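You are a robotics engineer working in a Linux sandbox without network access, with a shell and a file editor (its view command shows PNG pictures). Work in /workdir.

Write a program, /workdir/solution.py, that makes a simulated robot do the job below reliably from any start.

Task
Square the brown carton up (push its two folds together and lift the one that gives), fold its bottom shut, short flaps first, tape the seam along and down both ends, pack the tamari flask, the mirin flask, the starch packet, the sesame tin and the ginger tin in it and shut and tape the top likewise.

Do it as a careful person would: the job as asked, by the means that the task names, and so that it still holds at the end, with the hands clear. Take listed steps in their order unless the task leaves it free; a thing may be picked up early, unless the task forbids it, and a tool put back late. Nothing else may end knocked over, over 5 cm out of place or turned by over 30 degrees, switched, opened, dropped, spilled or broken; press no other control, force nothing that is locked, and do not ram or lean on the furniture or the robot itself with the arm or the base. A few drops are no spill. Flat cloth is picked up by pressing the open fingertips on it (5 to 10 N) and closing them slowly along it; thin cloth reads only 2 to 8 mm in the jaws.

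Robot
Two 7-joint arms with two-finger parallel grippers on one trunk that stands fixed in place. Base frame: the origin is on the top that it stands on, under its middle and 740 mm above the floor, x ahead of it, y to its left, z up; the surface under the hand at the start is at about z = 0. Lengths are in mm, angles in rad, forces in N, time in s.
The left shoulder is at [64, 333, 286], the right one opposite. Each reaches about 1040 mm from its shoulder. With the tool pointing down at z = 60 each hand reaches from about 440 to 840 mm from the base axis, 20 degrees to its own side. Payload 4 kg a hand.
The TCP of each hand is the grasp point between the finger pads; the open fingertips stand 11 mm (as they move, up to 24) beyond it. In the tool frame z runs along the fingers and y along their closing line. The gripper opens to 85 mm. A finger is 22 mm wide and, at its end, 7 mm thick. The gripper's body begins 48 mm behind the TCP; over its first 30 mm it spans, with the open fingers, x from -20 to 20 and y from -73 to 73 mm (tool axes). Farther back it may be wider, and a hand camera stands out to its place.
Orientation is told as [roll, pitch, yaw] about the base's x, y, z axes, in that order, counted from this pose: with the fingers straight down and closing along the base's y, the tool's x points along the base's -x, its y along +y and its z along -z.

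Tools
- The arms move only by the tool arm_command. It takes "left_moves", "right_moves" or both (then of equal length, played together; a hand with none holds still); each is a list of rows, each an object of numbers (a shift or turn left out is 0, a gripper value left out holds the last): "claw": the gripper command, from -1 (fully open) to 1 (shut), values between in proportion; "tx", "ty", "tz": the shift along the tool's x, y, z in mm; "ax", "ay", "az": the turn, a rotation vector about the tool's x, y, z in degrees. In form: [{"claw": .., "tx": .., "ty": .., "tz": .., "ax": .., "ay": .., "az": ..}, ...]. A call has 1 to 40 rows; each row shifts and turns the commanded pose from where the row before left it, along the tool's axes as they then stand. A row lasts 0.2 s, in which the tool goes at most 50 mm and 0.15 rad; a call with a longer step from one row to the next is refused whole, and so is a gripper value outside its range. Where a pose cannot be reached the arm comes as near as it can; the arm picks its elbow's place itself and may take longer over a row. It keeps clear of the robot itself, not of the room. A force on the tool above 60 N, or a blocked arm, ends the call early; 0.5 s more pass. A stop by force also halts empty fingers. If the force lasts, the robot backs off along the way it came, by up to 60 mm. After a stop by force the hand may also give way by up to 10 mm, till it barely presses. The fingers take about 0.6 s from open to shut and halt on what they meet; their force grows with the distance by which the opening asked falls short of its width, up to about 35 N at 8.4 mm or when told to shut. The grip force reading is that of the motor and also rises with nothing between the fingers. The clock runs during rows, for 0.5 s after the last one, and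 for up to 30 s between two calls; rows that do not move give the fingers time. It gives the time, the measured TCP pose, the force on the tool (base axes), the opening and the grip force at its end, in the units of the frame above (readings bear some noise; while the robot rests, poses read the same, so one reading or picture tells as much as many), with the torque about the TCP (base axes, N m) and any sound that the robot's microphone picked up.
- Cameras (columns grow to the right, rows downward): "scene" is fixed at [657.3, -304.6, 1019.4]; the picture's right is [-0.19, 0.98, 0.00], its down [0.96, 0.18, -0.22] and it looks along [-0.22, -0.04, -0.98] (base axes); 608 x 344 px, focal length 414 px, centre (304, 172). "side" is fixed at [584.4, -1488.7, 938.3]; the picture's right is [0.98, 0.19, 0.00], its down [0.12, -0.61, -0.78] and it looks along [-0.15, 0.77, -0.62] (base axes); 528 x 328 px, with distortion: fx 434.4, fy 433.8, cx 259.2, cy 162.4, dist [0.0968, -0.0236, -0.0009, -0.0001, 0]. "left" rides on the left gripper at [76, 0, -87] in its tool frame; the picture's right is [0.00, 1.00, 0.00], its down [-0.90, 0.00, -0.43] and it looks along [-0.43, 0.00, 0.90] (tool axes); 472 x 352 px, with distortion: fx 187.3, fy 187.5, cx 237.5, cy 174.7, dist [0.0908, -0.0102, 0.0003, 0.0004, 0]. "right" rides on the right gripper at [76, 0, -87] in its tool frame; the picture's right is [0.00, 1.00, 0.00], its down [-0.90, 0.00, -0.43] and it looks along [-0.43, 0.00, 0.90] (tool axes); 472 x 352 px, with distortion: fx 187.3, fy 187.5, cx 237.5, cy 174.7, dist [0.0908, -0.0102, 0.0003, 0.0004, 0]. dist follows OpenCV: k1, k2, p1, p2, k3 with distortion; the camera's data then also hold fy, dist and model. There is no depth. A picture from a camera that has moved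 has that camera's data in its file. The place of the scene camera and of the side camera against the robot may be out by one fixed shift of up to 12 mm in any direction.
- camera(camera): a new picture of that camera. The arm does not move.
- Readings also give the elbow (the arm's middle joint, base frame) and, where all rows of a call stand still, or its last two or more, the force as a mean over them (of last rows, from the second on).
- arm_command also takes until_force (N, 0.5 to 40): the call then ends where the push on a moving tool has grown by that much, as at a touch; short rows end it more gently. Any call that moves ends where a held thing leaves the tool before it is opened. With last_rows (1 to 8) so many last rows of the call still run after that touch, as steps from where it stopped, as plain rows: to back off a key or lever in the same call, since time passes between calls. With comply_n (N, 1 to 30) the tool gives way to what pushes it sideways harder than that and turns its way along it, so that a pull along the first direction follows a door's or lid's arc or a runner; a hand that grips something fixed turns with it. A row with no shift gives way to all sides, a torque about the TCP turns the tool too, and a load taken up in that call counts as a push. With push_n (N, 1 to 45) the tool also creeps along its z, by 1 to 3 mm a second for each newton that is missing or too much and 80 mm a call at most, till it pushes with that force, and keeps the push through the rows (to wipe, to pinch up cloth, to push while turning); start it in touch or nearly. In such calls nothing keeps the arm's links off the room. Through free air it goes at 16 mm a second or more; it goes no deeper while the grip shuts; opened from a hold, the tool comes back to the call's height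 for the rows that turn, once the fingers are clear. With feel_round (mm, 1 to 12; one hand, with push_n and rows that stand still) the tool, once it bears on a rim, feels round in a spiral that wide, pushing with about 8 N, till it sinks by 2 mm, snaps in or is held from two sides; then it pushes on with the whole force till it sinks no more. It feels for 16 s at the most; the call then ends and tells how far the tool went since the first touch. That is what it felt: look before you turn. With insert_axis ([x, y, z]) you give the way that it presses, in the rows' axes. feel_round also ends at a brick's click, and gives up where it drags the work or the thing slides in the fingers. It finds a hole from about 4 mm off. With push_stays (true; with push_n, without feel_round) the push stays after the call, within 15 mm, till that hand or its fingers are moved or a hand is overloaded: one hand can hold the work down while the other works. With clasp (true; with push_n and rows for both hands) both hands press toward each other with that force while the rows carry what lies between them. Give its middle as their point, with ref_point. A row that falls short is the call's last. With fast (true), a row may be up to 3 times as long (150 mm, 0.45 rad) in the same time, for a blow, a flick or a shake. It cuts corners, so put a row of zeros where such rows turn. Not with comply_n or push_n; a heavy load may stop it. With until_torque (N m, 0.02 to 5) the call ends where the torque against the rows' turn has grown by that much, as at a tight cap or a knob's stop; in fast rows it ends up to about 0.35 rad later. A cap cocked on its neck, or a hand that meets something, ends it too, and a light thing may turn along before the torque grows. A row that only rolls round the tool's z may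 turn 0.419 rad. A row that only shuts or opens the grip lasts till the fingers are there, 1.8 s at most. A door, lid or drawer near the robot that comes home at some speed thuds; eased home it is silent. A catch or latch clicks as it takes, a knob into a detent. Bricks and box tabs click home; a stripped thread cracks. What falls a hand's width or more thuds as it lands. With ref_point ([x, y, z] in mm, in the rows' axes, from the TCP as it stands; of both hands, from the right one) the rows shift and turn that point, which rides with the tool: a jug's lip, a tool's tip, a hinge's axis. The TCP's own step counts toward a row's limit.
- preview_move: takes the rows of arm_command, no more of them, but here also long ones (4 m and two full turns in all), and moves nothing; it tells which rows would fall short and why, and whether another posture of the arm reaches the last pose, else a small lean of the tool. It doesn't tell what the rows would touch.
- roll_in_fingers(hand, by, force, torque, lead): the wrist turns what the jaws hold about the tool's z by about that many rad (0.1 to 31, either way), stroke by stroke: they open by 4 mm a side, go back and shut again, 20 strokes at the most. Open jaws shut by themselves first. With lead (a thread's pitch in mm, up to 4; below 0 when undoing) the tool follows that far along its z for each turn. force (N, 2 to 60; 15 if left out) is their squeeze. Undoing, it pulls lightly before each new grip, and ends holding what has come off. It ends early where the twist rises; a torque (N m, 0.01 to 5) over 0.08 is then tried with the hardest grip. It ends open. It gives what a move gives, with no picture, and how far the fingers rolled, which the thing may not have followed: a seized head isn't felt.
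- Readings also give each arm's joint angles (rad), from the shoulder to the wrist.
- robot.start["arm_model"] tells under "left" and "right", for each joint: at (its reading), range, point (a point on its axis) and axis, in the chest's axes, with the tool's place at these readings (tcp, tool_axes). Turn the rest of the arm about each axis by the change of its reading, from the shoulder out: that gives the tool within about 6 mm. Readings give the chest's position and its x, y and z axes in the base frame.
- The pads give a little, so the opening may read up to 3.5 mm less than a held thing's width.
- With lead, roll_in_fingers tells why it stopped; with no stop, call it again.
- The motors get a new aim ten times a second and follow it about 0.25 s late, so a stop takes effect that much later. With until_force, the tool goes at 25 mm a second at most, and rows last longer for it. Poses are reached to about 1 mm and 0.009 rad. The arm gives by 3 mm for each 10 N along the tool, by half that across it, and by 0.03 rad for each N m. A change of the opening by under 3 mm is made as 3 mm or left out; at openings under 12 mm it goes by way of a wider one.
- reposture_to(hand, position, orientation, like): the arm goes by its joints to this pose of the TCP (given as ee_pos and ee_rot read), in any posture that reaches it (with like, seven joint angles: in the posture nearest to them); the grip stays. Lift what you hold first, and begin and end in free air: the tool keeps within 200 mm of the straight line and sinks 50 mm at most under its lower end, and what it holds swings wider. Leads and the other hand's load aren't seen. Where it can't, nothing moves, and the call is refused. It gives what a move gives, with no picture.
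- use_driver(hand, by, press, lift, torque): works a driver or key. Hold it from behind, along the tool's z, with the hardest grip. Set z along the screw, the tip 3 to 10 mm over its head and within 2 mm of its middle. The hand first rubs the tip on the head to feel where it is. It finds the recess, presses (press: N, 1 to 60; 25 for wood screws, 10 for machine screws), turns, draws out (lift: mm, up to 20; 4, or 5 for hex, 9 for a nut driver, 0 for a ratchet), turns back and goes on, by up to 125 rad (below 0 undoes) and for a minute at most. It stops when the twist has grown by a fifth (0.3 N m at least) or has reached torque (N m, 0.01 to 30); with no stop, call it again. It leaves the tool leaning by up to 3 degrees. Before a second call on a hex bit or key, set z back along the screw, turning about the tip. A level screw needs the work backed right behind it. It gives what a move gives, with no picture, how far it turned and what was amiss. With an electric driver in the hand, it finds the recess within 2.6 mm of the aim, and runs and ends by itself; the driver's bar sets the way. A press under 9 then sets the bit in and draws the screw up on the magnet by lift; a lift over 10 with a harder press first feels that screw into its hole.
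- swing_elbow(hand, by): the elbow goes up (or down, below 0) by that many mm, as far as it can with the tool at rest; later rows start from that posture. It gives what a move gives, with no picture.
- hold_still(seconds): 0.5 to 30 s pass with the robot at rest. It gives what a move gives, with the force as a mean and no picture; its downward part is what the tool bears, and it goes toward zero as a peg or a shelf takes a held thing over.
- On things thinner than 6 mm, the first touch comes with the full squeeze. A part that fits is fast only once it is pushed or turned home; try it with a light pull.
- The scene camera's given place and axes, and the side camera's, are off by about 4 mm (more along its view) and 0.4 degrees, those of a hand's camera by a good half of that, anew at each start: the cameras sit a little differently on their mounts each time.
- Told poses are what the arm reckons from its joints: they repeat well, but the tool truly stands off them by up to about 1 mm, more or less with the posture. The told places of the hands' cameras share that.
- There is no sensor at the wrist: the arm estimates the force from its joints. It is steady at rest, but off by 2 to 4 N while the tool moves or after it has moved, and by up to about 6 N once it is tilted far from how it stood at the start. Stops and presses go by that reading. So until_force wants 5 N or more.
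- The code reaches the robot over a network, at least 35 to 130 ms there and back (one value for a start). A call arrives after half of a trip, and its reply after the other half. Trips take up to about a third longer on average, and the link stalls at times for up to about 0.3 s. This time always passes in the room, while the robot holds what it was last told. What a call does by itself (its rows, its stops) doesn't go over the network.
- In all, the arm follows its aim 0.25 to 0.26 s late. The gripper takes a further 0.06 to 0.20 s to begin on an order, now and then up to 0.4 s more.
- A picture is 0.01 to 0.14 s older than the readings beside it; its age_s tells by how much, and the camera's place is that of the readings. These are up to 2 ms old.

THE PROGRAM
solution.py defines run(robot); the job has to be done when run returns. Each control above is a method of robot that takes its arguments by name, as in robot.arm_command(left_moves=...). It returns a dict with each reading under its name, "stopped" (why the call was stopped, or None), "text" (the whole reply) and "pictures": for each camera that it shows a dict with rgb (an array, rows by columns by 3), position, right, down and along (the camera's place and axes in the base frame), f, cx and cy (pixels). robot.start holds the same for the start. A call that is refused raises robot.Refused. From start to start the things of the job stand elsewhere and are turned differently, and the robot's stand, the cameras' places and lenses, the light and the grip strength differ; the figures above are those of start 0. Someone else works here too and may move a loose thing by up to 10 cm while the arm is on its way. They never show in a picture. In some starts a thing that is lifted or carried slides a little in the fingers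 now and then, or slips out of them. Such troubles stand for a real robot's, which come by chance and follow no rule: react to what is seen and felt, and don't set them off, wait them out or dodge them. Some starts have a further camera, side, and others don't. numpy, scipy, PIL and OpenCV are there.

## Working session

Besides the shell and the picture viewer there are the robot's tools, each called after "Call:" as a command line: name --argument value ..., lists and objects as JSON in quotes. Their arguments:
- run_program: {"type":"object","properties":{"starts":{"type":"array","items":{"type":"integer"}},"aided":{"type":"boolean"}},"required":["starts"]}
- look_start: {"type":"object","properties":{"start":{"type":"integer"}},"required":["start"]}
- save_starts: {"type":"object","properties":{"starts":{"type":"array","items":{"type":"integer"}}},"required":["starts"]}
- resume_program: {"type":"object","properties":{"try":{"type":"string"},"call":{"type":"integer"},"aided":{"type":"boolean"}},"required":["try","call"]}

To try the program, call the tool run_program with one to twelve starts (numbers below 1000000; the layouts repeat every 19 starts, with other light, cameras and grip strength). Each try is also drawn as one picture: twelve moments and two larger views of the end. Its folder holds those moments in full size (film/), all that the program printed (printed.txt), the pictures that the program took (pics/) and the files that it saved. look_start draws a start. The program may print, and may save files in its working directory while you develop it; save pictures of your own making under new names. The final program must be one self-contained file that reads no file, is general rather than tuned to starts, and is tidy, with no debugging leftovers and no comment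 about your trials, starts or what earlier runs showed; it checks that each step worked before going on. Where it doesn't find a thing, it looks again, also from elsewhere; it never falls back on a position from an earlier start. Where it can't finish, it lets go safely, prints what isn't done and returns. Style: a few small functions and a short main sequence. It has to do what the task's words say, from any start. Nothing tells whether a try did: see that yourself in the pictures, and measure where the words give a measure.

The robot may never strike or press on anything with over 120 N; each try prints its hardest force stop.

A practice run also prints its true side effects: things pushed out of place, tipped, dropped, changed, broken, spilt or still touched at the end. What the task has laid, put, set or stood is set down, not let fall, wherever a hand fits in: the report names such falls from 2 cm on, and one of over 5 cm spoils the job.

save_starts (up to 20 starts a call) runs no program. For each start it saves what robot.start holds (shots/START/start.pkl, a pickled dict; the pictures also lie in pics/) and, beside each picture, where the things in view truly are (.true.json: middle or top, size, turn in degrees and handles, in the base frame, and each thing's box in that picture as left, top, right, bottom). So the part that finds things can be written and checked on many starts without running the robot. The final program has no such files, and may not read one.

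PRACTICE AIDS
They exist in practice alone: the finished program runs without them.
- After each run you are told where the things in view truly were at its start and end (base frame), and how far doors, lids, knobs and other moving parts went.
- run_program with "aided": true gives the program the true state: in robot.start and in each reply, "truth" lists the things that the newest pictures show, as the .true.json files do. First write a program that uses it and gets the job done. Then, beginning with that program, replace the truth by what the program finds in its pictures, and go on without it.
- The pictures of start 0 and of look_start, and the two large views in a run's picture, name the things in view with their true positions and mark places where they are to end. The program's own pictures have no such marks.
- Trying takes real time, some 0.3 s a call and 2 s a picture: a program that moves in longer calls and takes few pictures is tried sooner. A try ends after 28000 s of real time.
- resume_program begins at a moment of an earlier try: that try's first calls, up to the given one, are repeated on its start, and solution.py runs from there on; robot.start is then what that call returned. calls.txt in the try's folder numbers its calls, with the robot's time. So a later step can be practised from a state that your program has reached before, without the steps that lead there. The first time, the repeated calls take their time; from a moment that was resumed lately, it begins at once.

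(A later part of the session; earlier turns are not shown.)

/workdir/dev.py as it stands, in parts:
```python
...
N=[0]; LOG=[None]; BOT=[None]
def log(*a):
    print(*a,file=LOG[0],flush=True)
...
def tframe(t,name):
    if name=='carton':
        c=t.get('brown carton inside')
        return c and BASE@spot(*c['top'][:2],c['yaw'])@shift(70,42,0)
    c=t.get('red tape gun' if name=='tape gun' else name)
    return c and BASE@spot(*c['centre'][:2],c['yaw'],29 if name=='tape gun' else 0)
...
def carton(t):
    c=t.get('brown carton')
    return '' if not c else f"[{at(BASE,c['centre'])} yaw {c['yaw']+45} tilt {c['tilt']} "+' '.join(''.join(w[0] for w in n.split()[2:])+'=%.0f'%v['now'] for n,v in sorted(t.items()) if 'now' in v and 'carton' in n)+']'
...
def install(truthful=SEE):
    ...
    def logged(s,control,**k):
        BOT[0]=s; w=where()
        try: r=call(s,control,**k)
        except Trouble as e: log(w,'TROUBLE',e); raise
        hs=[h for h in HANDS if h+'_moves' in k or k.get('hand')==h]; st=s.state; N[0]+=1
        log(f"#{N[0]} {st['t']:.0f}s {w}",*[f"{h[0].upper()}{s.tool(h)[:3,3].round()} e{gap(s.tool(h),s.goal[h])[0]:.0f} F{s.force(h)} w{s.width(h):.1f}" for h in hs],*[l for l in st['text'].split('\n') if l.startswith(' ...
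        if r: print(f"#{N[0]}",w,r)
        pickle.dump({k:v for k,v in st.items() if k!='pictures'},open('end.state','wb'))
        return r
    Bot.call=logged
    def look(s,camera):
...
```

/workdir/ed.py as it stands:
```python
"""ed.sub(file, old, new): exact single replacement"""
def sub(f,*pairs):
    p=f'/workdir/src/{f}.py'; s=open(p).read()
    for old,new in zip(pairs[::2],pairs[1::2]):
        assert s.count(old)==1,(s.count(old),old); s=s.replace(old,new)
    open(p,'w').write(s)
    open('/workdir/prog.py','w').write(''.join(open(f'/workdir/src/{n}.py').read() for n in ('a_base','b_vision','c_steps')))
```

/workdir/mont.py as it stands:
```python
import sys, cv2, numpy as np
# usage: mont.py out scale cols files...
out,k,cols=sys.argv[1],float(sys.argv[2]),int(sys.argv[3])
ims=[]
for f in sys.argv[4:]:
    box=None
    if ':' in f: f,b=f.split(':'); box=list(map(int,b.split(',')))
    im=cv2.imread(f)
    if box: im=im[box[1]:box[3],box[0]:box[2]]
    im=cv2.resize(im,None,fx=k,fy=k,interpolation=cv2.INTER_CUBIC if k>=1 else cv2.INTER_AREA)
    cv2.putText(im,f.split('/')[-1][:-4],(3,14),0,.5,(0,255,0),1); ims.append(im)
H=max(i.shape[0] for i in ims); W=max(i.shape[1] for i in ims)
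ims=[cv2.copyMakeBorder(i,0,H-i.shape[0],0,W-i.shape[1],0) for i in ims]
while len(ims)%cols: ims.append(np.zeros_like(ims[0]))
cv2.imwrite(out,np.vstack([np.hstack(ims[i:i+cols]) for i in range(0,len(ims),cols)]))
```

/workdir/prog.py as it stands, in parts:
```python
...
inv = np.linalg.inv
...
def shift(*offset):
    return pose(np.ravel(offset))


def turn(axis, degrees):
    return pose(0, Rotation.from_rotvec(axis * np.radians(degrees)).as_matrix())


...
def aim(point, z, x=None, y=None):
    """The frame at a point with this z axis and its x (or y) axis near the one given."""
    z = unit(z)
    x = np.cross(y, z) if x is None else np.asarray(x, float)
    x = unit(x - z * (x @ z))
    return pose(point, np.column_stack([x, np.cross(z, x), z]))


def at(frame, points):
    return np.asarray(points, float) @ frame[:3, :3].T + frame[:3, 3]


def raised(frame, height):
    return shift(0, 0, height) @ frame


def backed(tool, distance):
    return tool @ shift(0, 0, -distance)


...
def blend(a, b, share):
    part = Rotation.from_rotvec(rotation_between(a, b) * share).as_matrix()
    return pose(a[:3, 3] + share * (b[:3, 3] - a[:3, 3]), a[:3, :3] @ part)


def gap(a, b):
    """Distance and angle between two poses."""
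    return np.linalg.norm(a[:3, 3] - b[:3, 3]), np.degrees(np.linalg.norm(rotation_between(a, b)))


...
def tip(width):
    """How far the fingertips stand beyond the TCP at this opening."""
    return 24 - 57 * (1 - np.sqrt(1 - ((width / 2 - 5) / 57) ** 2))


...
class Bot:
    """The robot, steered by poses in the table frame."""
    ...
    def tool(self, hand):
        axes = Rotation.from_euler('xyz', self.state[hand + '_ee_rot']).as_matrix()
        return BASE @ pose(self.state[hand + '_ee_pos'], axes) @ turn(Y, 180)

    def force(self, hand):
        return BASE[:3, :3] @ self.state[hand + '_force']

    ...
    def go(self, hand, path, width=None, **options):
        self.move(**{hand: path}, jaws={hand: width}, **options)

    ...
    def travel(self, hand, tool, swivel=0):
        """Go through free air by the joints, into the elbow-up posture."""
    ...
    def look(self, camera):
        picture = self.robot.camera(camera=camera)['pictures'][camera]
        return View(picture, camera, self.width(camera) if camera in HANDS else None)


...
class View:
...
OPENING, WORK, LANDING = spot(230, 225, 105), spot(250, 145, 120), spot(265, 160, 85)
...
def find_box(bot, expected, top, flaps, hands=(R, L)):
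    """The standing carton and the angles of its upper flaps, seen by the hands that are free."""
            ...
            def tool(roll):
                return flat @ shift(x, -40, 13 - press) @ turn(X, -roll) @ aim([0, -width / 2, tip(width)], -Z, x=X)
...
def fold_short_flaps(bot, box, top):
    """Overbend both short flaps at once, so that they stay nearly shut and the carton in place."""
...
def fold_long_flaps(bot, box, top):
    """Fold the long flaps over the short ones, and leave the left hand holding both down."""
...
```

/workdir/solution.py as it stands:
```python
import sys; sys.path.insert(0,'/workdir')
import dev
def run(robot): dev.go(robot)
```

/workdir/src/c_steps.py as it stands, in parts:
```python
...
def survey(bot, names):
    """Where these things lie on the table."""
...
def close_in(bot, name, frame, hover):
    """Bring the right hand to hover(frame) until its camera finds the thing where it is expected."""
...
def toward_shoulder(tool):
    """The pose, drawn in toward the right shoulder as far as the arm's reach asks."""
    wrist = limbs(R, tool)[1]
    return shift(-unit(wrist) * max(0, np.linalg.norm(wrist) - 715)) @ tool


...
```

```bash
cd /workdir; cat runs/029_start3/solution.py; cut -c1-200 runs/029_start3/printed.txt; cat runs/054_start11/log.txt | cut -c1-220 | sed -n 6,16p
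```

```text
import sys; sys.path.insert(0,'/workdir')
from plan import *
def run(robot):
    b=Bot(robot); C=flat_frame(b); R='right'
    def st(tag,cam='side'): b.show(tag,[R],C); b.pic(cam,tag); b.carton(C)
    def straddle(a,w,press):
        return C@shift(60,-40,13-press)@turn(X,-a)@aim([0,-w/2,tip(w)],-Z,x=X)
    T=straddle(-5,85,0)
    goto(b,R,shift(0,0,100)@T); b.go(R,shift(0,0,5)@T,wait=2); st('above'); b.go(R,straddle(-5,85,6),step=4,wait=2); st('on')
    b.go(R,straddle(-5,78,6),74,wait=4); st('squeeze')
    for a,w in ((5,73),(15,73),(25,72),(35,70),(45,70),(55,67)):
        b.go(R,straddle(a,w+4,6),w,ang=.05,wait=2); st(f'a{a}')
    b.go(R,straddle(55,85,0),85,wait=3); st('open')
    b.go(R,[b.cmd[R]@shift(0,0,-40),shift(0,0,80)@b.cmd[R]@shift(0,0,-40)],step=10); st('free')
    b.go(R,b.cmd[R],wait=38); st('later')
[9] above: R p[ 59.9 -83.1  24.6] e0.4/0.1 F[0.2 0.9 0.2] w85.2
   carton [-70.1  -0.6   2. ] [200.0, 96.0, 4.0] yaw -53.0 tilt 0  bbf=0 btf=0 bw=178 fbf=0 lbf=0 lw=2 rbf=-0 rtf=-0 rw=2
[11] on: R p[ 60.5 -82.   17.2] e4.2/0.7 F[-0.5  0.9  6.8] w85.6
   carton [-70.1  -0.6   5. ] [200.0, 96.0, 4.0] yaw -53.0 tilt 2  bbf=0 btf=0 bw=178 fbf=0 lbf=0 lw=2 rbf=0 rtf=-0 rw=2
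[13] squeeze: R p[ 61.4 -81.2  20.6] e4.7/0.8 F[ 0.7 -1.9  7.4] w78.0
   carton [-69.5   0.2   5. ] [200.0, 96.0, 4.0] yaw -53.0 tilt 2  bbf=-1 btf=0 bw=178 fbf=0 lbf=0 lw=2 rbf=0 rtf=0 rw=2
[14] a5: R p[ 61.5 -78.1  28. ] e4.9/1.0 F[ 2.2 -1.2  7.7] w76.0
   carton [-69.7   1.6   5. ] [200.0, 96.0, 4.0] yaw -53.0 tilt 2  bbf=-12 btf=0 bw=178 fbf=0 lbf=0 lw=2 rbf=0 rtf=0 rw=2
[16] a15: R p[ 61.7 -74.5  34.6] e5.3/1.3 F[ 0.8 -3.2 10. ] w76.0
   carton [-69.7   1.6   5. ] [200.0, 96.0, 4.0] yaw -53.0 tilt 2  bbf=-20 btf=0 bw=178 fbf=0 lbf=0 lw=2 rbf=0 rtf=0 rw=2
[18] a25: R p[ 61.4 -69.4  37.1] e2.4/0.6 F[ 1.3 -1.8  2.8] w75.2
   carton [-70.7   3.6   5. ] [200.0, 96.0, 4.0] yaw -53.0 tilt 2  bbf=-28 btf=0 bw=178 fbf=0 lbf=0 lw=2 rbf=0 rtf=0 rw=2
[20] a35: R p[ 60.4 -63.4  42.5] e3.0/0.8 F[ 1.1 -1.4  3.4] w72.8
   carton [-71.1   6.4   5. ] [200.0, 96.0, 4.0] yaw -53.0 tilt 2  bbf=-37 btf=0 bw=178 fbf=0 lbf=0 lw=2 rbf=0 rtf=0 rw=2
[22] a45: R p[ 60.4 -56.5  45.1] e2.0/0.8 F[ 1.6 -2.2  1.6] w72.0
   carton [-71.3   7.8   5. ] [200.0, 96.0, 4.0] yaw -53.0 tilt 2  bbf=-46 btf=0 bw=178 fbf=0 lbf=0 lw=2 rbf=0 rtf=0 rw=2
[24] a55: R p[ 61.1 -49.4  49. ] e4.6/0.7 F[-1.2 -2.7 10. ] w68.4
   carton [-71.3   7.8   5. ] [200.0, 96.0, 4.0] yaw -53.0 tilt 2  bbf=-57 btf=0 bw=178 fbf=0 lbf=0 lw=2 rbf=0 rtf=0 rw=2
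[25] open: R p[ 60.  -56.2  53.5] e0.0/0.1 F[2.9 0.4 1.7] w86.0
   carton [-71.7  10.6   5. ] [200.0, 96.0, 4.0] yaw -53.0 tilt 2  bbf=-26 btf=0 bw=178 fbf=0 lbf=0 lw=2 rbf=0 rtf=0 rw=2
[29] free: R p[ 59.6 -23.4 156.7] e0.5/0.1 F[ 2.2  2.2 -0.4] w85.2
   carton [-72.5  11.2   2. ] [200.0, 96.0, 4.0] yaw -53.0 tilt 0  bbf=-26 btf=0 bw=178 fbf=0 lbf=0 lw=2 rbf=0 rtf=0 rw=2
[37] later: R p[ 59.4 -23.5 155.9] e0.8/0.2 F[ 2.5  2.3 -0.3] w85.2
   carton [-72.5  11.2   2. ] [200.0, 96.0, 4.0] yaw -53.0 tilt 0  bbf=-26 btf=0 bw=178 fbf=0 lbf=0 lw=2 rbf=0 rtf=0 rw=2
#7 32s close_in:315 R[ 910. -167.  149.] e1 F[-0.8  0.7  1.1] w85.1 
   #8 close_in:316 locate carton [874.7 -83.9   0. ]  
#9 34s raise_flap:369 R[ 910. -166.   18.] e4 F[-1.6  0.1  7.9] w85.7 
#10 35s raise_flap:370 R[ 911. -164.   22.] e6 F[-1.1 -0.3  6.6] w76.4 
#11 38s raise_flap:373 R[ 912. -155.   40.] e5 F[-0.4 -2.1  5.5] w74.8 
#12 39s raise_flap:373 R[ 910. -142.   44.] e0 F[-0.7 -0.3 -0.2] w71.7 stopped in row 6 (right hand): the held thing left the tool; the commanded pose is now the measured one
#13 40s raise_flap:373 R[ 910. -141.   44.] e2 F[-0.6 -1.1  0.2] w71.7 
#14 42s raise_flap:373 R[ 911. -134.   50.] e5 F[-2.5 -3.4  5.5] w68.0 
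#15 43s raise_flap:374 R[ 910. -140.   54.] e0 F[-0.6  0.9 -0.3] w85.7 
#16 45s raise_flap:375 R[ 910. -155.  172.] e1 F[-1.2  0.1 -1.1] w85.1 
#17 48s take_carton:396 R[ 909. -156.  173.] e1 F[-0.9  0.8 -1.9] w28.3 
```

```bash
cd /workdir; cat > solution.py <<'E'
import sys; sys.path.insert(0,'/workdir')
import dev
from prog import *
import prog as P
def main(robot):
    bot=Bot(robot)
    def straddle(flat, roll, width, press): return flat @ shift(40, -40, 13 - press) @ turn(X, -roll) @ aim([0, -width / 2, tip(width)], -Z, x=X)
    def st(tag):
        t=bot.look('scene').truth; print(tag,bot.force(R),bot.width(R),bot.state['right_grip_force'],'e%.1f'%gap(bot.tool(R),bot.goal[R])[0],t.get('brown carton back bottom flap',{}).get('now'),at(inv(flat),dev.tframe(t,'carton')[:3,3]))
    flat = P.search_table([bot.look('scene')],['carton'])['carton']; bot.travel(R,raised(straddle(flat,-5,85,0),130))
    bot.go(R, [straddle(flat, -5, 85, -5), straddle(flat, -5, 85, 6)], step=20)
    bot.go(R, straddle(flat, -5, 78, 6), 74, wait=2); st('sq')
    for roll, width,g,p in ((12,74,77,8),(25,70,75,9), (40,66,72,9), (55, 62,70,7)):
        end = straddle(flat, roll, g, p)
        bot.go(R, [blend(bot.goal[R], end, .5), end], width, swing=4); st(roll)
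    bot.go(R, straddle(flat, 55, 85, 0), 85, wait=3)
    bot.go(R, [backed(bot.goal[R], 30), raised(straddle(flat, 30, 85, 0), 130)]); st('end')
def run(robot): dev.go(robot,main)
E
```

```text
(no output)
```

Call:
run_program --starts '[11]' --aided true

```text
start 11: the program ran to its end; ended at 22 s after 16 calls; force stops 0; side effects: none; picture: runs/055_start11/film.png
truly, at the start (base frame, mm): brown carton middle [510.0, -629.0, 2.0], turned -45.0 degrees; tamari flask middle [225.0, -512.0, 17.0], turned -172.0 degrees; brown carton inside top [480.0, -658.0, 74.0], turned -45.0 degrees; mirin flask middle [347.0, -388.0, 17.0], turned 107.0 degrees; starch packet middle [482.0, -446.0, 18.0], turned 135.0 degrees; sesame tin middle [394.0, -518.0, 19.0], turned 68.0 degrees; ginger tin middle [556.0, -355.0, 20.0], turned -20.0 degrees; brown carton left wall middle [489.0, -607.0, 8.0], turned to 2.0 degrees (shut 90.0, open 0.0); brown carton left bottom flap middle [432.0, -664.0, 8.0], turned to 0.0 degrees (shut 90.0, open 0.0); brown carton front bottom flap middle [451.0, -688.0, 2.0], turned to 0.0 degrees (shut 90.0, open 0.0); brown carton left top flap middle [545.0, -551.0, 8.0], turned to 0.0 degrees (shut 90.0, open 0.0); brown carton front top flap middle [569.0, -569.0, 2.0], turned to 0.0 degrees (shut 90.0, open 0.0); brown carton back wall middle [609.0, -728.0, 11.0], turned to 178.0 degrees (shut 90.0, open 0.0); brown carton back bottom flap middle [549.0, -787.0, 11.0], turned to 0.0 degrees (shut 90.0, open 0.0); brown carton back top flap middle [668.0, -668.0, 11.0], turned to 0.0 degrees (shut 90.0, open 0.0); brown carton right wall middle [630.0, -749.0, 4.0], turned to 2.0 degrees (shut 90.0,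 open 0.0)
truly, at the end (base frame, mm): tamari flask middle [225.0, -512.0, 17.0], turned -172.0 degrees; brown carton inside top [485.0, -652.0, 74.0], turned -45.0 degrees; mirin flask middle [347.0, -388.0, 17.0], turned 107.0 degrees; starch packet middle [482.0, -446.0, 18.0], turned 135.0 degrees; sesame tin middle [394.0, -518.0, 19.0], turned 68.0 degrees; ginger tin middle [556.0, -355.0, 20.0], turned -20.0 degrees; brown carton back bottom flap middle [557.0, -778.0, 26.0], turned to -25.7 degrees (shut 90.0, open 0.0); brown carton right bottom flap middle [578.0, -800.0, 4.0], turned to 0.1 degrees (shut 90.0, open 0.0); brown carton back wall middle [613.0, -722.0, 11.0], turned to 178.0 degrees (shut 90.0, open 0.0); brown carton right wall middle [635.0, -743.0, 4.0], turned to 2.0 degrees (shut 90.0, open 0.0); brown carton front bottom flap middle [455.0, -682.0, 2.0], turned to 0.1 degrees (shut 90.0, open 0.0); brown carton left bottom flap middle [437.0, -658.0, 8.0], turned to 0.0 degrees (shut 90.0, open 0.0); brown carton left wall middle [493.0, -601.0, 8.0], turned to 2.0 degrees (shut 90.0, open 0.0); brown carton back top flap middle [673.0, -662.0, 11.0], turned to 0.0 degrees (shut 90.0, open 0.0); brown carton right top flap middle [691.0, -687.0, 4.0], turned to -0.0 degrees (shut 90.0, open 0.0); brown carton front top flap middle [574.0, -563.0, 2.0], turned to 0.0 degrees (shut 90.0, open 0.0)
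truly, parts that move: brown carton left wall turns from 90 (shut) to 0 (open) degrees: 2 at the start, 2 to 2 on the way, 2 at the end; brown carton left bottom flap turns from 90 (shut) to 0 (open) degrees: 0 at the start, 0 to 0 on the way, 0 at the end; brown carton front bottom flap turns from 90 (shut) to 0 (open) degrees: 0 at the start, 0 to 0.1 on the way, 0.1 at the end; brown carton left top flap turns from 90 (shut) to 0 (open) degrees: 0 at the start, 0 to 0 on the way, 0 at the end; brown carton front top flap turns from 90 (shut) to 0 (open) degrees: 0 at the start, 0 to 0 on the way, 0 at the end; brown carton back wall turns from 90 (shut) to 0 (open) degrees: 178 at the start, 178 to 178 on the way, 178 at the end; brown carton back bottom flap turns from 90 (shut) to 0 (open) degrees: 0 at the start, -58.6 to 0 on the way, -25.7 at the end; brown carton back top flap turns from 90 (shut) to 0 (open) degrees: 0 at the start, 0 to 0 on the way, 0 at the end
sq [-2.4 -0.3  7.7] 76.7 6.5 e5.3 -0.9 [ 2.1 -0.7  0. ]
12 [-1.  -1.7  8.2] 77.3 8.5 e6.9 -16.0 [2.8 0.  0. ]
25 [-1.1 -4.3  5.5] 73.6 8.4 e6.3 -26.1 [2.1 2.1 0. ]
40 [-1.  -5.4  8.7] 69.2 8.1 e9.0 -42.1 [2.8 2.8 0. ]
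55 [-0.9 -6.3  9.7] 63.6 6.8 e10.2 -58.6 [2.8 2.8 0. ]
end [-0.8  0.9 -2.4] 84.8 0.1 e1.0 -25.7 [-0.7  7.8  0. ]
done
```

```bash
cd /workdir; python - <<'E'
from ed import sub
sub('c_steps',
"flat @ shift(x, -40, 13 - press)","flat @ shift(x, -41, 13 - press)",
"""    flat = survey(bot, ['carton'])['carton']
    flat = close_in(bot, 'carton', flat, lambda f: toward_shoulder(raised(straddle(f, -5, 85, 0), 130)))
""","""    def hover(flat):
        return toward_shoulder(raised(straddle(flat, -5, 85, 0), 150))

    flat = close_in(bot, 'carton', survey(bot, ['carton'])['carton'], hover)
""",
"""    for roll, width in ((25, 72), (42, 70), (55, 68)):
        end = straddle(flat, roll, width + 4, 6)
        bot.go(R, [blend(bot.goal[R], end, .5), end], width, swing=4)
    bot.go(R, straddle(flat, 55, 85, 0), 85, wait=3)
    bot.go(R, [backed(bot.goal[R], 30), toward_shoulder(raised(straddle(flat, 30, 85, 0), 130))])
    return flat
""","""    for roll, squeeze, width, press in ((12, 74, 77, 8), (25, 70, 75, 9), (40, 66, 72, 8), (55, 62, 68, 6)):
        end = straddle(flat, roll, width, press)
        bot.go(R, [blend(bot.goal[R], end, .5), end], squeeze, swing=4)
    bot.go(R, straddle(flat, 55, 85, -3), 85, wait=3)
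    bot.go(R, [backed(bot.goal[R], 30), hover(flat)])
    return close_in(bot, 'carton', flat, hover)
""")
E
cat > solution.py <<'E'
import sys; sys.path.insert(0,'/workdir')
import dev
def run(robot): dev.go(robot)
E
LIM=2 python dry.py 2 9 10 | cut -c1-200
```

```text
== layout 2 gun [1106.   40.   90.]
   t 671 calls 291
== layout 9 gun [966. -58.  90.]
   127 bend_long_flaps:690 l.cups -10
   206 bend_long_flaps:690 l.cups 1
   t 648 calls 281
== layout 10 gun [1126.  -12.   90.]
   t 672 calls 291
```

Call:
run_program --starts '[11]' --aided true

```text
start 11: the program ran to its end; ended at 191 s after 73 calls; force stops 0; side effects: none; picture: runs/056_start11/film.png
truly, at the start (base frame, mm): brown carton middle [510.0, -629.0, 2.0], turned -45.0 degrees; tamari flask middle [225.0, -512.0, 17.0], turned -172.0 degrees; brown carton inside top [480.0, -658.0, 74.0], turned -45.0 degrees; mirin flask middle [347.0, -388.0, 17.0], turned 107.0 degrees; starch packet middle [482.0, -446.0, 18.0], turned 135.0 degrees; sesame tin middle [394.0, -518.0, 19.0], turned 68.0 degrees; ginger tin middle [556.0, -355.0, 20.0], turned -20.0 degrees; brown carton left wall middle [489.0, -607.0, 8.0], turned to 2.0 degrees (shut 90.0, open 0.0); brown carton left bottom flap middle [432.0, -664.0, 8.0], turned to 0.0 degrees (shut 90.0, open 0.0); brown carton front bottom flap middle [451.0, -688.0, 2.0], turned to 0.0 degrees (shut 90.0, open 0.0); brown carton left top flap middle [545.0, -551.0, 8.0], turned to 0.0 degrees (shut 90.0, open 0.0); brown carton front top flap middle [569.0, -569.0, 2.0], turned to 0.0 degrees (shut 90.0, open 0.0); brown carton back wall middle [609.0, -728.0, 11.0], turned to 178.0 degrees (shut 90.0, open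 0.0); brown carton back bottom flap middle [549.0, -787.0, 11.0], turned to 0.0 degrees (shut 90.0, open 0.0); brown carton back top flap middle [668.0, -668.0, 11.0], turned to 0.0 degrees (shut 90.0, open 0.0); brown carton right wall middle [630.0, -749.0, 4.0], turned to 2.0 degrees (shut 90.0, open 0.0)
truly, at the end (base frame, mm): brown carton middle [261.0, -77.0, 119.0], turned -75.0 degrees; tamari flask middle [225.0, -512.0, 17.0], turned -172.0 degrees; brown carton inside top [330.0, -58.0, 161.0], turned -75.0 degrees; mirin flask middle [347.0, -388.0, 17.0], turned 107.0 degrees; starch packet middle [482.0, -446.0, 18.0], turned 135.0 degrees; sesame tin middle [394.0, -518.0, 19.0], turned 68.0 degrees; ginger tin middle [556.0, -355.0, 20.0], turned -20.0 degrees; brown carton front bottom flap middle [260.0, -77.0, 203.0], turned to -2.0 degrees (shut 90.0, open 0.0); brown carton right bottom flap middle [351.0, -127.0, 176.0], turned to 69.7 degrees (shut 90.0, open 0.0); brown carton right wall middle [359.0, -160.0, 119.0], turned to 86.7 degrees (shut 90.0, open 0.0); brown carton left bottom flap middle [312.0, 3.0, 174.0], turned to 72.8 degrees (shut 90.0, open 0.0); brown carton front top flap middle [261.0, -77.0, 35.0], turned to -0.4 degrees (shut 90.0, open 0.0); brown carton left wall middle [305.0, 37.0, 119.0], turned to 86.7 degrees (shut 90.0, open 0.0); brown carton back wall middle [402.0, -46.0, 119.0], turned to 93.3 degrees (shut 90.0, open 0.0); brown carton right top flap middle [359.0, -160.0, 39.0], turned to -0.5 degrees (shut 90.0, open 0.0); brown carton back bottom flap middle [418.0, -42.0, 199.0], turned to -27.4 degrees (shut 90.0, open 0.0)
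truly, parts that move: brown carton left wall turns from 90 (shut) to 0 (open) degrees: 2 at the start, 2 to 134.1 on the way, 86.7 at the end; brown carton left bottom flap turns from 90 (shut) to 0 (open) degrees: 0 at the start, 0 to 127.2 on the way, 72.8 at the end; brown carton front bottom flap turns from 90 (shut) to 0 (open) degrees: 0 at the start, -15.3 to 8.6 on the way, -2 at the end; brown carton left top flap turns from 90 (shut) to 0 (open) degrees: 0 at the start, 0 to 0 on the way, 0 at the end; brown carton front top flap turns from 90 (shut) to 0 (open) degrees: 0 at the start, -0.7 to 0.8 on the way, -0.4 at the end; brown carton back wall turns from 90 (shut) to 0 (open) degrees: 178 at the start, 45.9 to 178 on the way, 93.3 at the end; brown carton back bottom flap turns from 90 (shut) to 0 (open) degrees: 0 at the start, -59.6 to 0 on the way, -27.4 at the end; brown carton back top flap turns from 90 (shut) to 0 (open) degrees: 0 at the start, -1 to 5.7 on the way, 4.6 at the end
TROUBLE a long flap is not shut ['run:784', 'seal:607', 'fold_long_flaps:511', 'check:23']
```

```bash
cd /workdir; sed -n '18,200p' runs/056_start11/log.txt | cut -c1-230
```

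```text
#19 52s take_carton:399 R[ 905. -211.  131.] e0 F[3.  1.  0.8] w28.0 
#20 53s take_carton:400 R[ 905. -211.   61.] e0 F[2.1 0.4 1.2] w28.0 
#21 54s take_carton:401 R[ 905. -172.   39.] e0 F[ 2.1 -2.6  1.4] w28.0 
#22 55s take_carton:402 R[ 906. -172.   38.] e0 F[ 2.1 -0.6  2.2] w3.6 
#23 58s stand_carton:415 R[ 904. -125.  309.] e1 F[-0.   0.4 -1.5] w3.6 
#24 61s stand_carton:418 R[ 640. -113.  310.] e0 F[ 1.7  1.4 -1.3] w3.6 
#25 66s stand_carton:418 R[457.  43. 310.] e0 F[ 1.2 -0.8 -1.2] w3.6 
#26 69s stand_carton:418 R[313. 186. 310.] e1 F[ 0.4 -0.2 -0.4] w3.6 
#27 71s stand_carton:418 R[267. 204. 277.] e0 F[ 0.6 -1.1 -0.7] w3.6 
#28 73s stand_carton:419 R[267. 204. 217.] e0 F[-1.1 -0.4  0.5] w3.6 
#29 74s stand_carton:422 R[267. 204. 218.] e0 F[-0.8 -0.2  1.2] w12.9 
#30 75s stand_carton:423 R[277. 165. 218.] e1 F[-1.   2.7  0. ] w12.9 
#31 76s stand_carton:424 R[277. 165. 218.] e0 F[-0.8  3.   0. ] w3.6 
#32 78s unfold:435 L[-30. 270. 400.] e0 F[ 0.  -0.7 -0.3] w20.4 
#33 80s unfold:436 L[226. 224. 284.] e1 F[-0.4 -0.2  0.3] w20.4 
#34 82s unfold:437 L[225. 224. 223.] e1 F[ 0.   0.  -0.7] w20.4 
#35 83s unfold:438 L[225. 224. 224.] e1 F[-0.   1.1 -1.3] w3.6 
#36 89s unfold:440 L[208.  96. 224.] e0 F[-0.3  3.1  0.1] w3.6 R[293. 292. 218.] e1 F[ 0.6 -3.1  2.9] w3.6 
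#37 92s unfold:441 L[175. 138. 223.] e1 F[ 0.4 -0.6  0.1] w3.6 R[325. 251. 218.] e1 F[-2.3  3.2  2.6] w3.6 
#38 95s unfold:442 L[220.  47. 224.] e0 F[-1.5 -0.2 -0.4] w3.6 R[335. 195. 218.] e1 F[0.1 3.5 1.5] w3.6 
#39 97s unfold:444 L[220.  47. 224.] e0 F[ 0.8 -0.6 -0.1] w19.9 R[335. 194. 217.] e0 F[-0.5  0.9  0. ] w19.9 
#40 98s unfold:445 L[217.  45. 293.] e0 F[-0.1  0.4 -1.5] w19.9 R[363. 210. 280.] e1 F[-1.2 -0.4 -1.3] w19.9 
#41 100s find_box:327 R[363. 210. 280.] e1 F[-1.  -0.  -1.2] w85.1 
#42 102s find_box:328 R[341. 100. 368.] e1 F[-0.8  1.8 -0.1] w85.1 
#43 104s find_box:327 L[217.  45. 293.] e1 F[-0.2  0.5 -1.2] w85.1 
#44 107s find_box:328 L[177. 254. 369.] e0 F[ 0.6 -1.5  0. ] w85.1 
   #46 find_box:329 locate_box  [248.9 145.7 120. ] [  0.   0.  -1. -28.]  [[186.  109.6 119. ] yaw -60.0 tilt 90 bbf=-28 bw=90 fbf=-1 lbf=0 ltf=0 lw=90 rbf=0 rtf=-0 rw=90]
#47 110s fold_short_flaps:467 L[177. 254. 369.] e0 F[ 1.4  0.6 -0.7] w0.0 R[341. 101. 368.] e1 F[-0.6  1.7 -0.2] w0.0 
#48 113s fold_short_flaps:468 R[314.  33. 284.] e1 F[0.5 1.6 1.6] w0.0 
#49 116s fold_short_flaps:469 L[184. 258. 284.] e0 F[-0.1 -0.4 -1.3] w0.0 
#50 120s fold_short_flaps:470 L[215. 185. 194.] e3 F[3.2 1.5 6.2] w0.0 R[283. 101. 193.] e1 F[-1.2 -0.8  5.7] w0.0 
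#51 124s fold_short_flaps:471 L[218. 183. 157.] e4 F[3.7 0.8 6.3] w0.0 R[282. 105. 157.] e3 F[-2.4 -1.8 10.3] w0.0 
#52 126s fold_short_flaps:472 L[215. 186. 291.] e1 F[-0.4  0.8 -1.2] w0.0 R[284. 101. 293.] e1 F[-0.   0.1 -1.7] w0.0 
#53 127s find_box:327 R[284. 101. 292.] e1 F[-0.1  0.2 -1.6] w84.8 
#54 130s find_box:328 R[341. 101. 369.] e0 F[-0.3  0.6 -0.6] w84.8 
#55 131s find_box:327 L[215. 186. 291.] e1 F[-0.2  0.8 -1.1] w85.1 
#56 136s find_box:328 L[178. 254. 369.] e0 F[ 1.5 -0.1 -1.5] w85.1 
   #58 find_box:329 locate_box  [234.1 137.9 126. ] [ 70.  70.  -4. -28.]  [[175.4  96.2 119. ] yaw -54.0 tilt 90 bbf=-28 bw=93 fbf=-4 lbf=70 ltf=0 lw=87 rbf=70 rtf=-0 rw=87]
#59 138s fold_long_flaps:497 L[178. 254. 369.] e0 F[ 1.1  0.6 -2.1] w0.0 R[341. 101. 369.] e0 F[-0.   0.6 -0.6] w84.8 
#60 147s fold_long_flaps:498 L[170.  48. 293.] e0 F[ 0.1  0.1 -0.5] w0.0 
#61 159s fold_long_flaps:499 R[267. 161. 281.] e0 F[0.7 0.  0.5] w84.8 
#62 161s fold_long_flaps:500 L[166.  45. 247.] e1 F[ 1.1 -0.7 -1.2] w0.0 R[267. 162. 168.] e1 F[1.1 1.6 4.2] w85.1 
#63 163s fold_long_flaps:501 L[203.  70. 238.] e2 F[-3.5 -3.3  1.5] w0.0 
#64 166s fold_long_flaps:502 L[222.  84. 191.] e1 F[-0.6 -2.8 -0.7] w0.0 
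#65 168s fold_long_flaps:503 R[267. 162. 282.] e0 F[-0.4  0.8 -2.3] w84.8 
#66 170s fold_long_flaps:504 R[349. 240. 266.] e1 F[-1.3 -0.8  1.3] w0.0 
#67 174s fold_long_flaps:506 R[252. 169. 191.] e1 F[0.1 0.2 2.9] w0.0 
#68 177s fold_long_flaps:507 L[264.  86. 190.] e0 F[-1.3 -0.  -2.1] w64.7 
#69 178s fold_long_flaps:508 L[264.  86. 184.] e1 F[-0.4 -0.4 -1.2] w64.7 
#70 179s fold_long_flaps:509 R[260. 193. 304.] e1 F[ 0.5 -0.4 -0.6] w0.0 
#71 180s find_box:327 R[260. 193. 304.] e1 F[ 0.1 -0.1  0.3] w85.1 
#72 191s find_box:328 R[341. 101. 368.] e0 F[ 0.5  0.9 -1.1] w85.1 
   #73 find_box:329 locate_box  [274.4 192.3 150. ] [ 73.  70.  -2. -27.]  [[239.  130.1 119. ] yaw -30.0 tilt 90 bbf=-27 bw=93 fbf=-2 ftf=-0 lbf=73 lw=87 rbf=70 rtf=-0 rw=87]
TROUBLE a long flap is not shut ['run:784', 'seal:607', 'fold_long_flaps:511', 'check:23']
```

View /workdir/runs/056_start11/film.png

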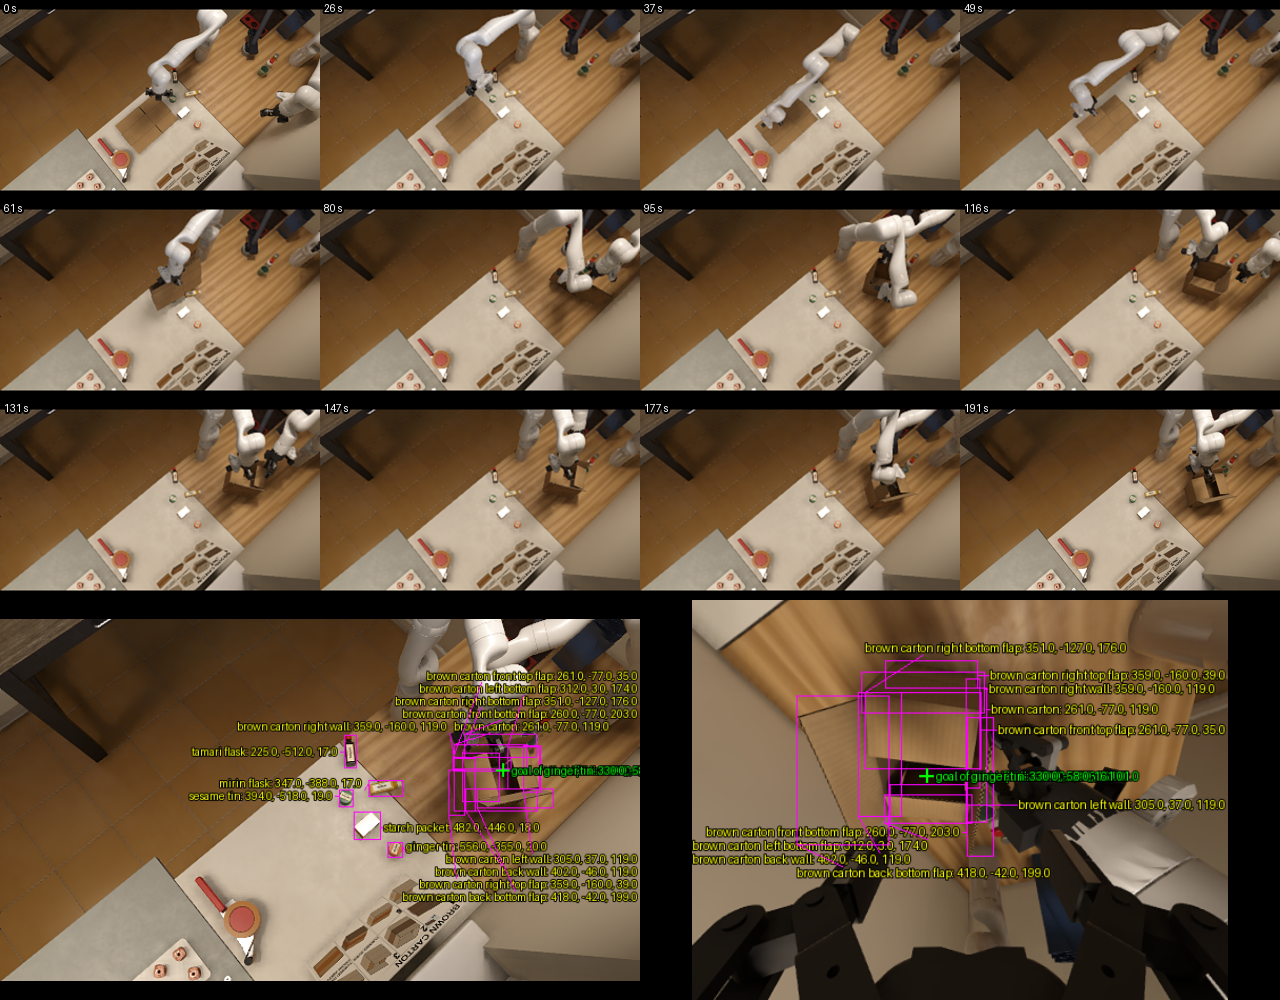

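```bash
cd /workdir; python - <<'E'
s=open('dev.py').read()
s=s.replace("        if r: print(f\"#{N[0]}\",w,r)\n","""        if r: print(f"#{N[0]}",w,r)
        if w.split(':')[0] in WATCH and control=='arm_command':
            v=s.look(WATCH[w.split(':')[0]]); cv2.imwrite(f'w{N[0]-1:03d}.png',v.picture['rgb'][:,:,::-1]); log('        ',carton(v.truth))
""").replace("N=[0];","WATCH={}; N=[0];")
open('dev.py','w').write(s)
E
cat > solution.py <<'E'
import sys; sys.path.insert(0,'/workdir')
import dev
from prog import *
import prog as P
def main(robot):
    bot=Bot(robot); dev.WATCH.update(fold_long_flaps='side',fold_short_flaps='side')
    box=find_box(bot,WORK,169,(0,0,0,-26))
    box=fold_long_flaps(bot,fold_short_flaps(bot,box,169),169)
def run(robot): dev.go(robot,main)
E
grep -n "" runs/056_start11/calls.txt | sed -n 44,47p
```

```text
44:44 107.1 s reposture_to
45:45 107.2 s camera
46:46 107.2 s camera
47:47 109.6 s arm_command
```

Call:
resume_program --try "056_start11" --call 44 --aided true

```text
start 11: the program ran to its end; ended at 196 s after 47 calls; force stops 0; side effects: carton front bottom is still touched; picture: runs/057_start11/film.png
truly, at the start (base frame, mm): brown carton middle [510.0, -629.0, 2.0], turned -45.0 degrees; tamari flask middle [225.0, -512.0, 17.0], turned -172.0 degrees; brown carton inside top [480.0, -658.0, 74.0], turned -45.0 degrees; mirin flask middle [347.0, -388.0, 17.0], turned 107.0 degrees; starch packet middle [482.0, -446.0, 18.0], turned 135.0 degrees; sesame tin middle [394.0, -518.0, 19.0], turned 68.0 degrees; ginger tin middle [556.0, -355.0, 20.0], turned -20.0 degrees; brown carton left wall middle [489.0, -607.0, 8.0], turned to 2.0 degrees (shut 90.0, open 0.0); brown carton left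 bottom flap middle [432.0, -664.0, 8.0], turned to 0.0 degrees (shut 90.0, open 0.0); brown carton front bottom flap middle [451.0, -688.0, 2.0], turned to 0.0 degrees (shut 90.0, open 0.0); brown carton left top flap middle [545.0, -551.0, 8.0], turned to 0.0 degrees (shut 90.0, open 0.0); brown carton front top flap middle [569.0, -569.0, 2.0], turned to 0.0 degrees (shut 90.0, open 0.0); brown carton back wall middle [609.0, -728.0, 11.0], turned to 178.0 degrees (shut 90.0, open 0.0); brown carton back bottom flap middle [549.0, -787.0, 11.0], turned to 0.0 degrees (shut 90.0, open 0.0); brown carton back top flap middle [668.0, -668.0, 11.0], turned to 0.0 degrees (shut 90.0, open 0.0); brown carton right wall middle [630.0, -749.0, 4.0], turned to 2.0 degrees (shut 90.0, open 0.0)
truly, at the end (base frame, mm): brown carton middle [259.0, -76.0, 119.0], turned -74.0 degrees; tamari flask middle [225.0, -512.0, 17.0], turned -172.0 degrees; brown carton inside top [328.0, -56.0, 161.0], turned -74.0 degrees; mirin flask middle [347.0, -388.0, 17.0], turned 107.0 degrees; starch packet middle [482.0, -446.0, 18.0], turned 135.0 degrees; sesame tin middle [394.0, -518.0, 19.0], turned 68.0 degrees; ginger tin middle [556.0, -355.0, 20.0], turned -20.0 degrees; brown carton front bottom flap middle [258.0, -77.0, 203.0], turned to -1.7 degrees (shut 90.0, open 0.0); brown carton right bottom flap middle [350.0, -125.0, 176.0], turned to 69.9 degrees (shut 90.0, open 0.0); brown carton right wall middle [357.0, -158.0, 119.0], turned to 86.8 degrees (shut 90.0, open 0.0); brown carton left bottom flap middle [308.0, 4.0, 172.0], turned to 75.6 degrees (shut 90.0, open 0.0); brown carton front top flap middle [259.0, -76.0, 35.0], turned to -0.3 degrees (shut 90.0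, open 0.0); brown carton back wall middle [399.0, -43.0, 119.0], turned to 93.2 degrees (shut 90.0, open 0.0); brown carton left wall middle [301.0, 38.0, 119.0], turned to 86.8 degrees (shut 90.0, open 0.0); brown carton right top flap middle [357.0, -158.0, 39.0], turned to -0.5 degrees (shut 90.0, open 0.0); brown carton back bottom flap middle [415.0, -39.0, 199.0], turned to -27.4 degrees (shut 90.0, open 0.0)
truly, parts that move: brown carton left wall turns from 90 (shut) to 0 (open) degrees: 2 at the start, 2 to 134.1 on the way, 86.8 at the end; brown carton left bottom flap turns from 90 (shut) to 0 (open) degrees: 0 at the start, 0 to 126.5 on the way, 75.6 at the end; brown carton front bottom flap turns from 90 (shut) to 0 (open) degrees: 0 at the start, -16 to 7.7 on the way, -1.7 at the end; brown carton left top flap turns from 90 (shut) to 0 (open) degrees: 0 at the start, 0 to 0 on the way, 0 at the end; brown carton front top flap turns from 90 (shut) to 0 (open) degrees: 0 at the start, -0.5 to 0.9 on the way, -0.3 at the end; brown carton back wall turns from 90 (shut) to 0 (open) degrees: 178 at the start, 45.9 to 178 on the way, 93.2 at the end; brown carton back bottom flap turns from 90 (shut) to 0 (open) degrees: 0 at the start, -59.6 to 0 on the way, -27.4 at the end; brown carton back top flap turns from 90 (shut) to 0 (open) degrees: 0 at the start, -0.8 to 4.6 on the way, 3.6 at the end
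TROUBLE a long flap is not shut ['fold_long_flaps:511', 'check:23']
```

```bash
cd /workdir; cat runs/057_start11/log.txt | cut -c1-200 | sed -n 5,36p; cd runs/057_start11; ls w*.png | tr '\n' ' '; python ../../mont.py ../../v/m.png 2 3 $(ls w*.png | sed -n '2,3p;6,9p' | sed 's/$/:40,0,300,220/')
```

```text
   #6 find_box:329 locate_box  [248.9 145.7 120. ] [  0.   0.  -1. -28.]  [[186.  109.6 119. ] yaw -60.0 tilt 90 bbf=-28 bw=90 fbf=-1 lbf=0 ltf=0 lw=90 rbf=0 rtf=-0 rw=90]
#7 113s fold_short_flaps:467 L[177. 254. 369.] e0 F[-0.2  0.4 -0.8] w0.0 R[341. 101. 368.] e1 F[-0.6  1.8 -0.4] w0.0 
         [[186.  109.6 119. ] yaw -60.0 tilt 90 bbf=-28 bw=90 fbf=-1 lbf=0 ltf=0 lw=90 rbf=0 rtf=-0 rw=90]
#9 117s fold_short_flaps:468 R[314.  33. 284.] e0 F[-0.1  1.7  1.4] w0.0 
#10 120s fold_short_flaps:469 L[183. 258. 283.] e1 F[ 0.8 -0.5 -0.9] w0.0 
#11 124s fold_short_flaps:470 L[215. 185. 194.] e3 F[2.4 2.  6.2] w0.0 R[283. 101. 193.] e1 F[-1.1 -1.3  4.6] w0.0 
         [[182.4 108.9 119. ] yaw -60.0 tilt 90 bbf=-28 bw=92 fbf=-16 lbf=84 ltf=0 lw=88 rbf=85 rtf=-0 rw=88]
#13 128s fold_short_flaps:471 L[218. 183. 157.] e4 F[4.4 1.7 6.7] w0.0 R[282. 104. 157.] e3 F[-1.1 -0.5 11. ] w0.0 
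         [[173.2 102.5 118. ] yaw -58.0 tilt 90 bbf=-50 bw=93 fbf=-9 lbf=126 ltf=0 lw=87 rbf=127 rtf=-0 rw=87]
#15 130s fold_short_flaps:472 L[214. 187. 292.] e1 F[ 1.3 -0.7  0. ] w0.0 R[284. 101. 292.] e1 F[ 0.2  0.8 -1.2] w0.0 
         [[176.1  96.9 119. ] yaw -54.0 tilt 90 bbf=-28 bw=93 fbf=-3 lbf=70 ltf=0 lw=87 rbf=70 rtf=-0 rw=87]
#17 131s find_box:327 R[284. 101. 292.] e1 F[ 0.1  0.6 -1.2] w85.1 
#18 134s find_box:328 R[341. 100. 369.] e1 F[-0.4 -0.5 -1.9] w85.1 
#19 135s find_box:327 L[214. 187. 292.] e1 F[ 1.1 -0.2 -0.1] w85.1 
#20 140s find_box:328 L[177. 254. 370.] e1 F[ 0.4  0.2 -0.8] w85.1 
   #22 find_box:329 locate_box  [234.8 138.6 126. ] [ 70.  70.  -3. -28.]  [[176.1  96.9 119. ] yaw -54.0 tilt 90 bbf=-28 bw=93 fbf=-3 lbf=70 ltf=0 lw=87 rbf=70 rtf=-0 rw=87]
#23 142s fold_long_flaps:497 L[177. 254. 369.] e0 F[ 0.6  0.1 -0.6] w0.0 R[341. 100. 369.] e1 F[-0.3 -0.4 -1.9] w85.1 
         [[176.1  96.9 119. ] yaw -54.0 tilt 90 bbf=-28 bw=93 fbf=-3 lbf=70 ltf=0 lw=87 rbf=70 rtf=-0 rw=87]
#25 151s fold_long_flaps:498 L[171.  49. 292.] e1 F[ 0.7 -0.3 -1.3] w0.0 
#26 163s fold_long_flaps:499 R[267. 162. 282.] e1 F[ 0.8  1.  -0.5] w85.1 
#27 165s fold_long_flaps:500 L[167.  46. 247.] e0 F[ 0.  -0.7 -1.3] w0.0 R[268. 163. 168.] e1 F[-1.2  2.3  3.8] w85.1 
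         [[176.1  96.9 119. ] yaw -54.0 tilt 90 bbf=-28 btf=-0 bw=93 fbf=-3 lbf=102 ltf=0 lw=87 rbf=99 rw=87]
#29 167s fold_long_flaps:501 L[204.  71. 237.] e2 F[-2.6 -4.   1.2] w0.0 
         [[195.9 102.5 120. ] yaw -50.0 tilt 90 bbf=-28 btf=5 bw=93 fbf=8 ftf=1 lbf=101 lw=87 rbf=99 rw=87]
#31 170s fold_long_flaps:502 L[222.  86. 191.] e1 F[-1.1 -0.7  0.4] w0.0 
         [[222. 116. 119.] yaw -43.0 tilt 90 bbf=-28 btf=4 bw=93 fbf=2 ftf=-0 lbf=100 lw=87 rbf=100 rw=87]
#33 172s fold_long_flaps:503 R[268. 162. 281.] e0 F[-1.1  1.1 -1.5] w85.1 
         [[222.  117.4 119. ] yaw -43.0 tilt 90 bbf=-27 bw=93 fbf=1 ftf=-0 lbf=74 lw=87 rbf=70 rtf=-0 rw=87]
#35 174s fold_long_flaps:504 R[350. 241. 267.] e1 F[-1.2 -0.2  1.4] w0.0 
         [[222.  117.4 119. ] yaw -43.0 tilt 90 bbf=-27 bw=93 fbf=1 ftf=-0 lbf=74 lw=87 rbf=70 rtf=-0 rw=87]
#37 179s fold_long_flaps:506 R[253. 170. 191.] e0 F[ 0.2 -0.2  2.3] w0.0 
         [[219.2 118.8 119. ] yaw -43.0 tilt 90 bbf=-28 bw=93 fbf=1 ftf=-0 lbf=81 ltf=0 lw=87 rbf=70 rw=87]
w007.png w011.png w013.png w015.png w023.png w027.png w029.png w031.png w033.png w035.png w037.png w039.png w041.png w043.png 
```

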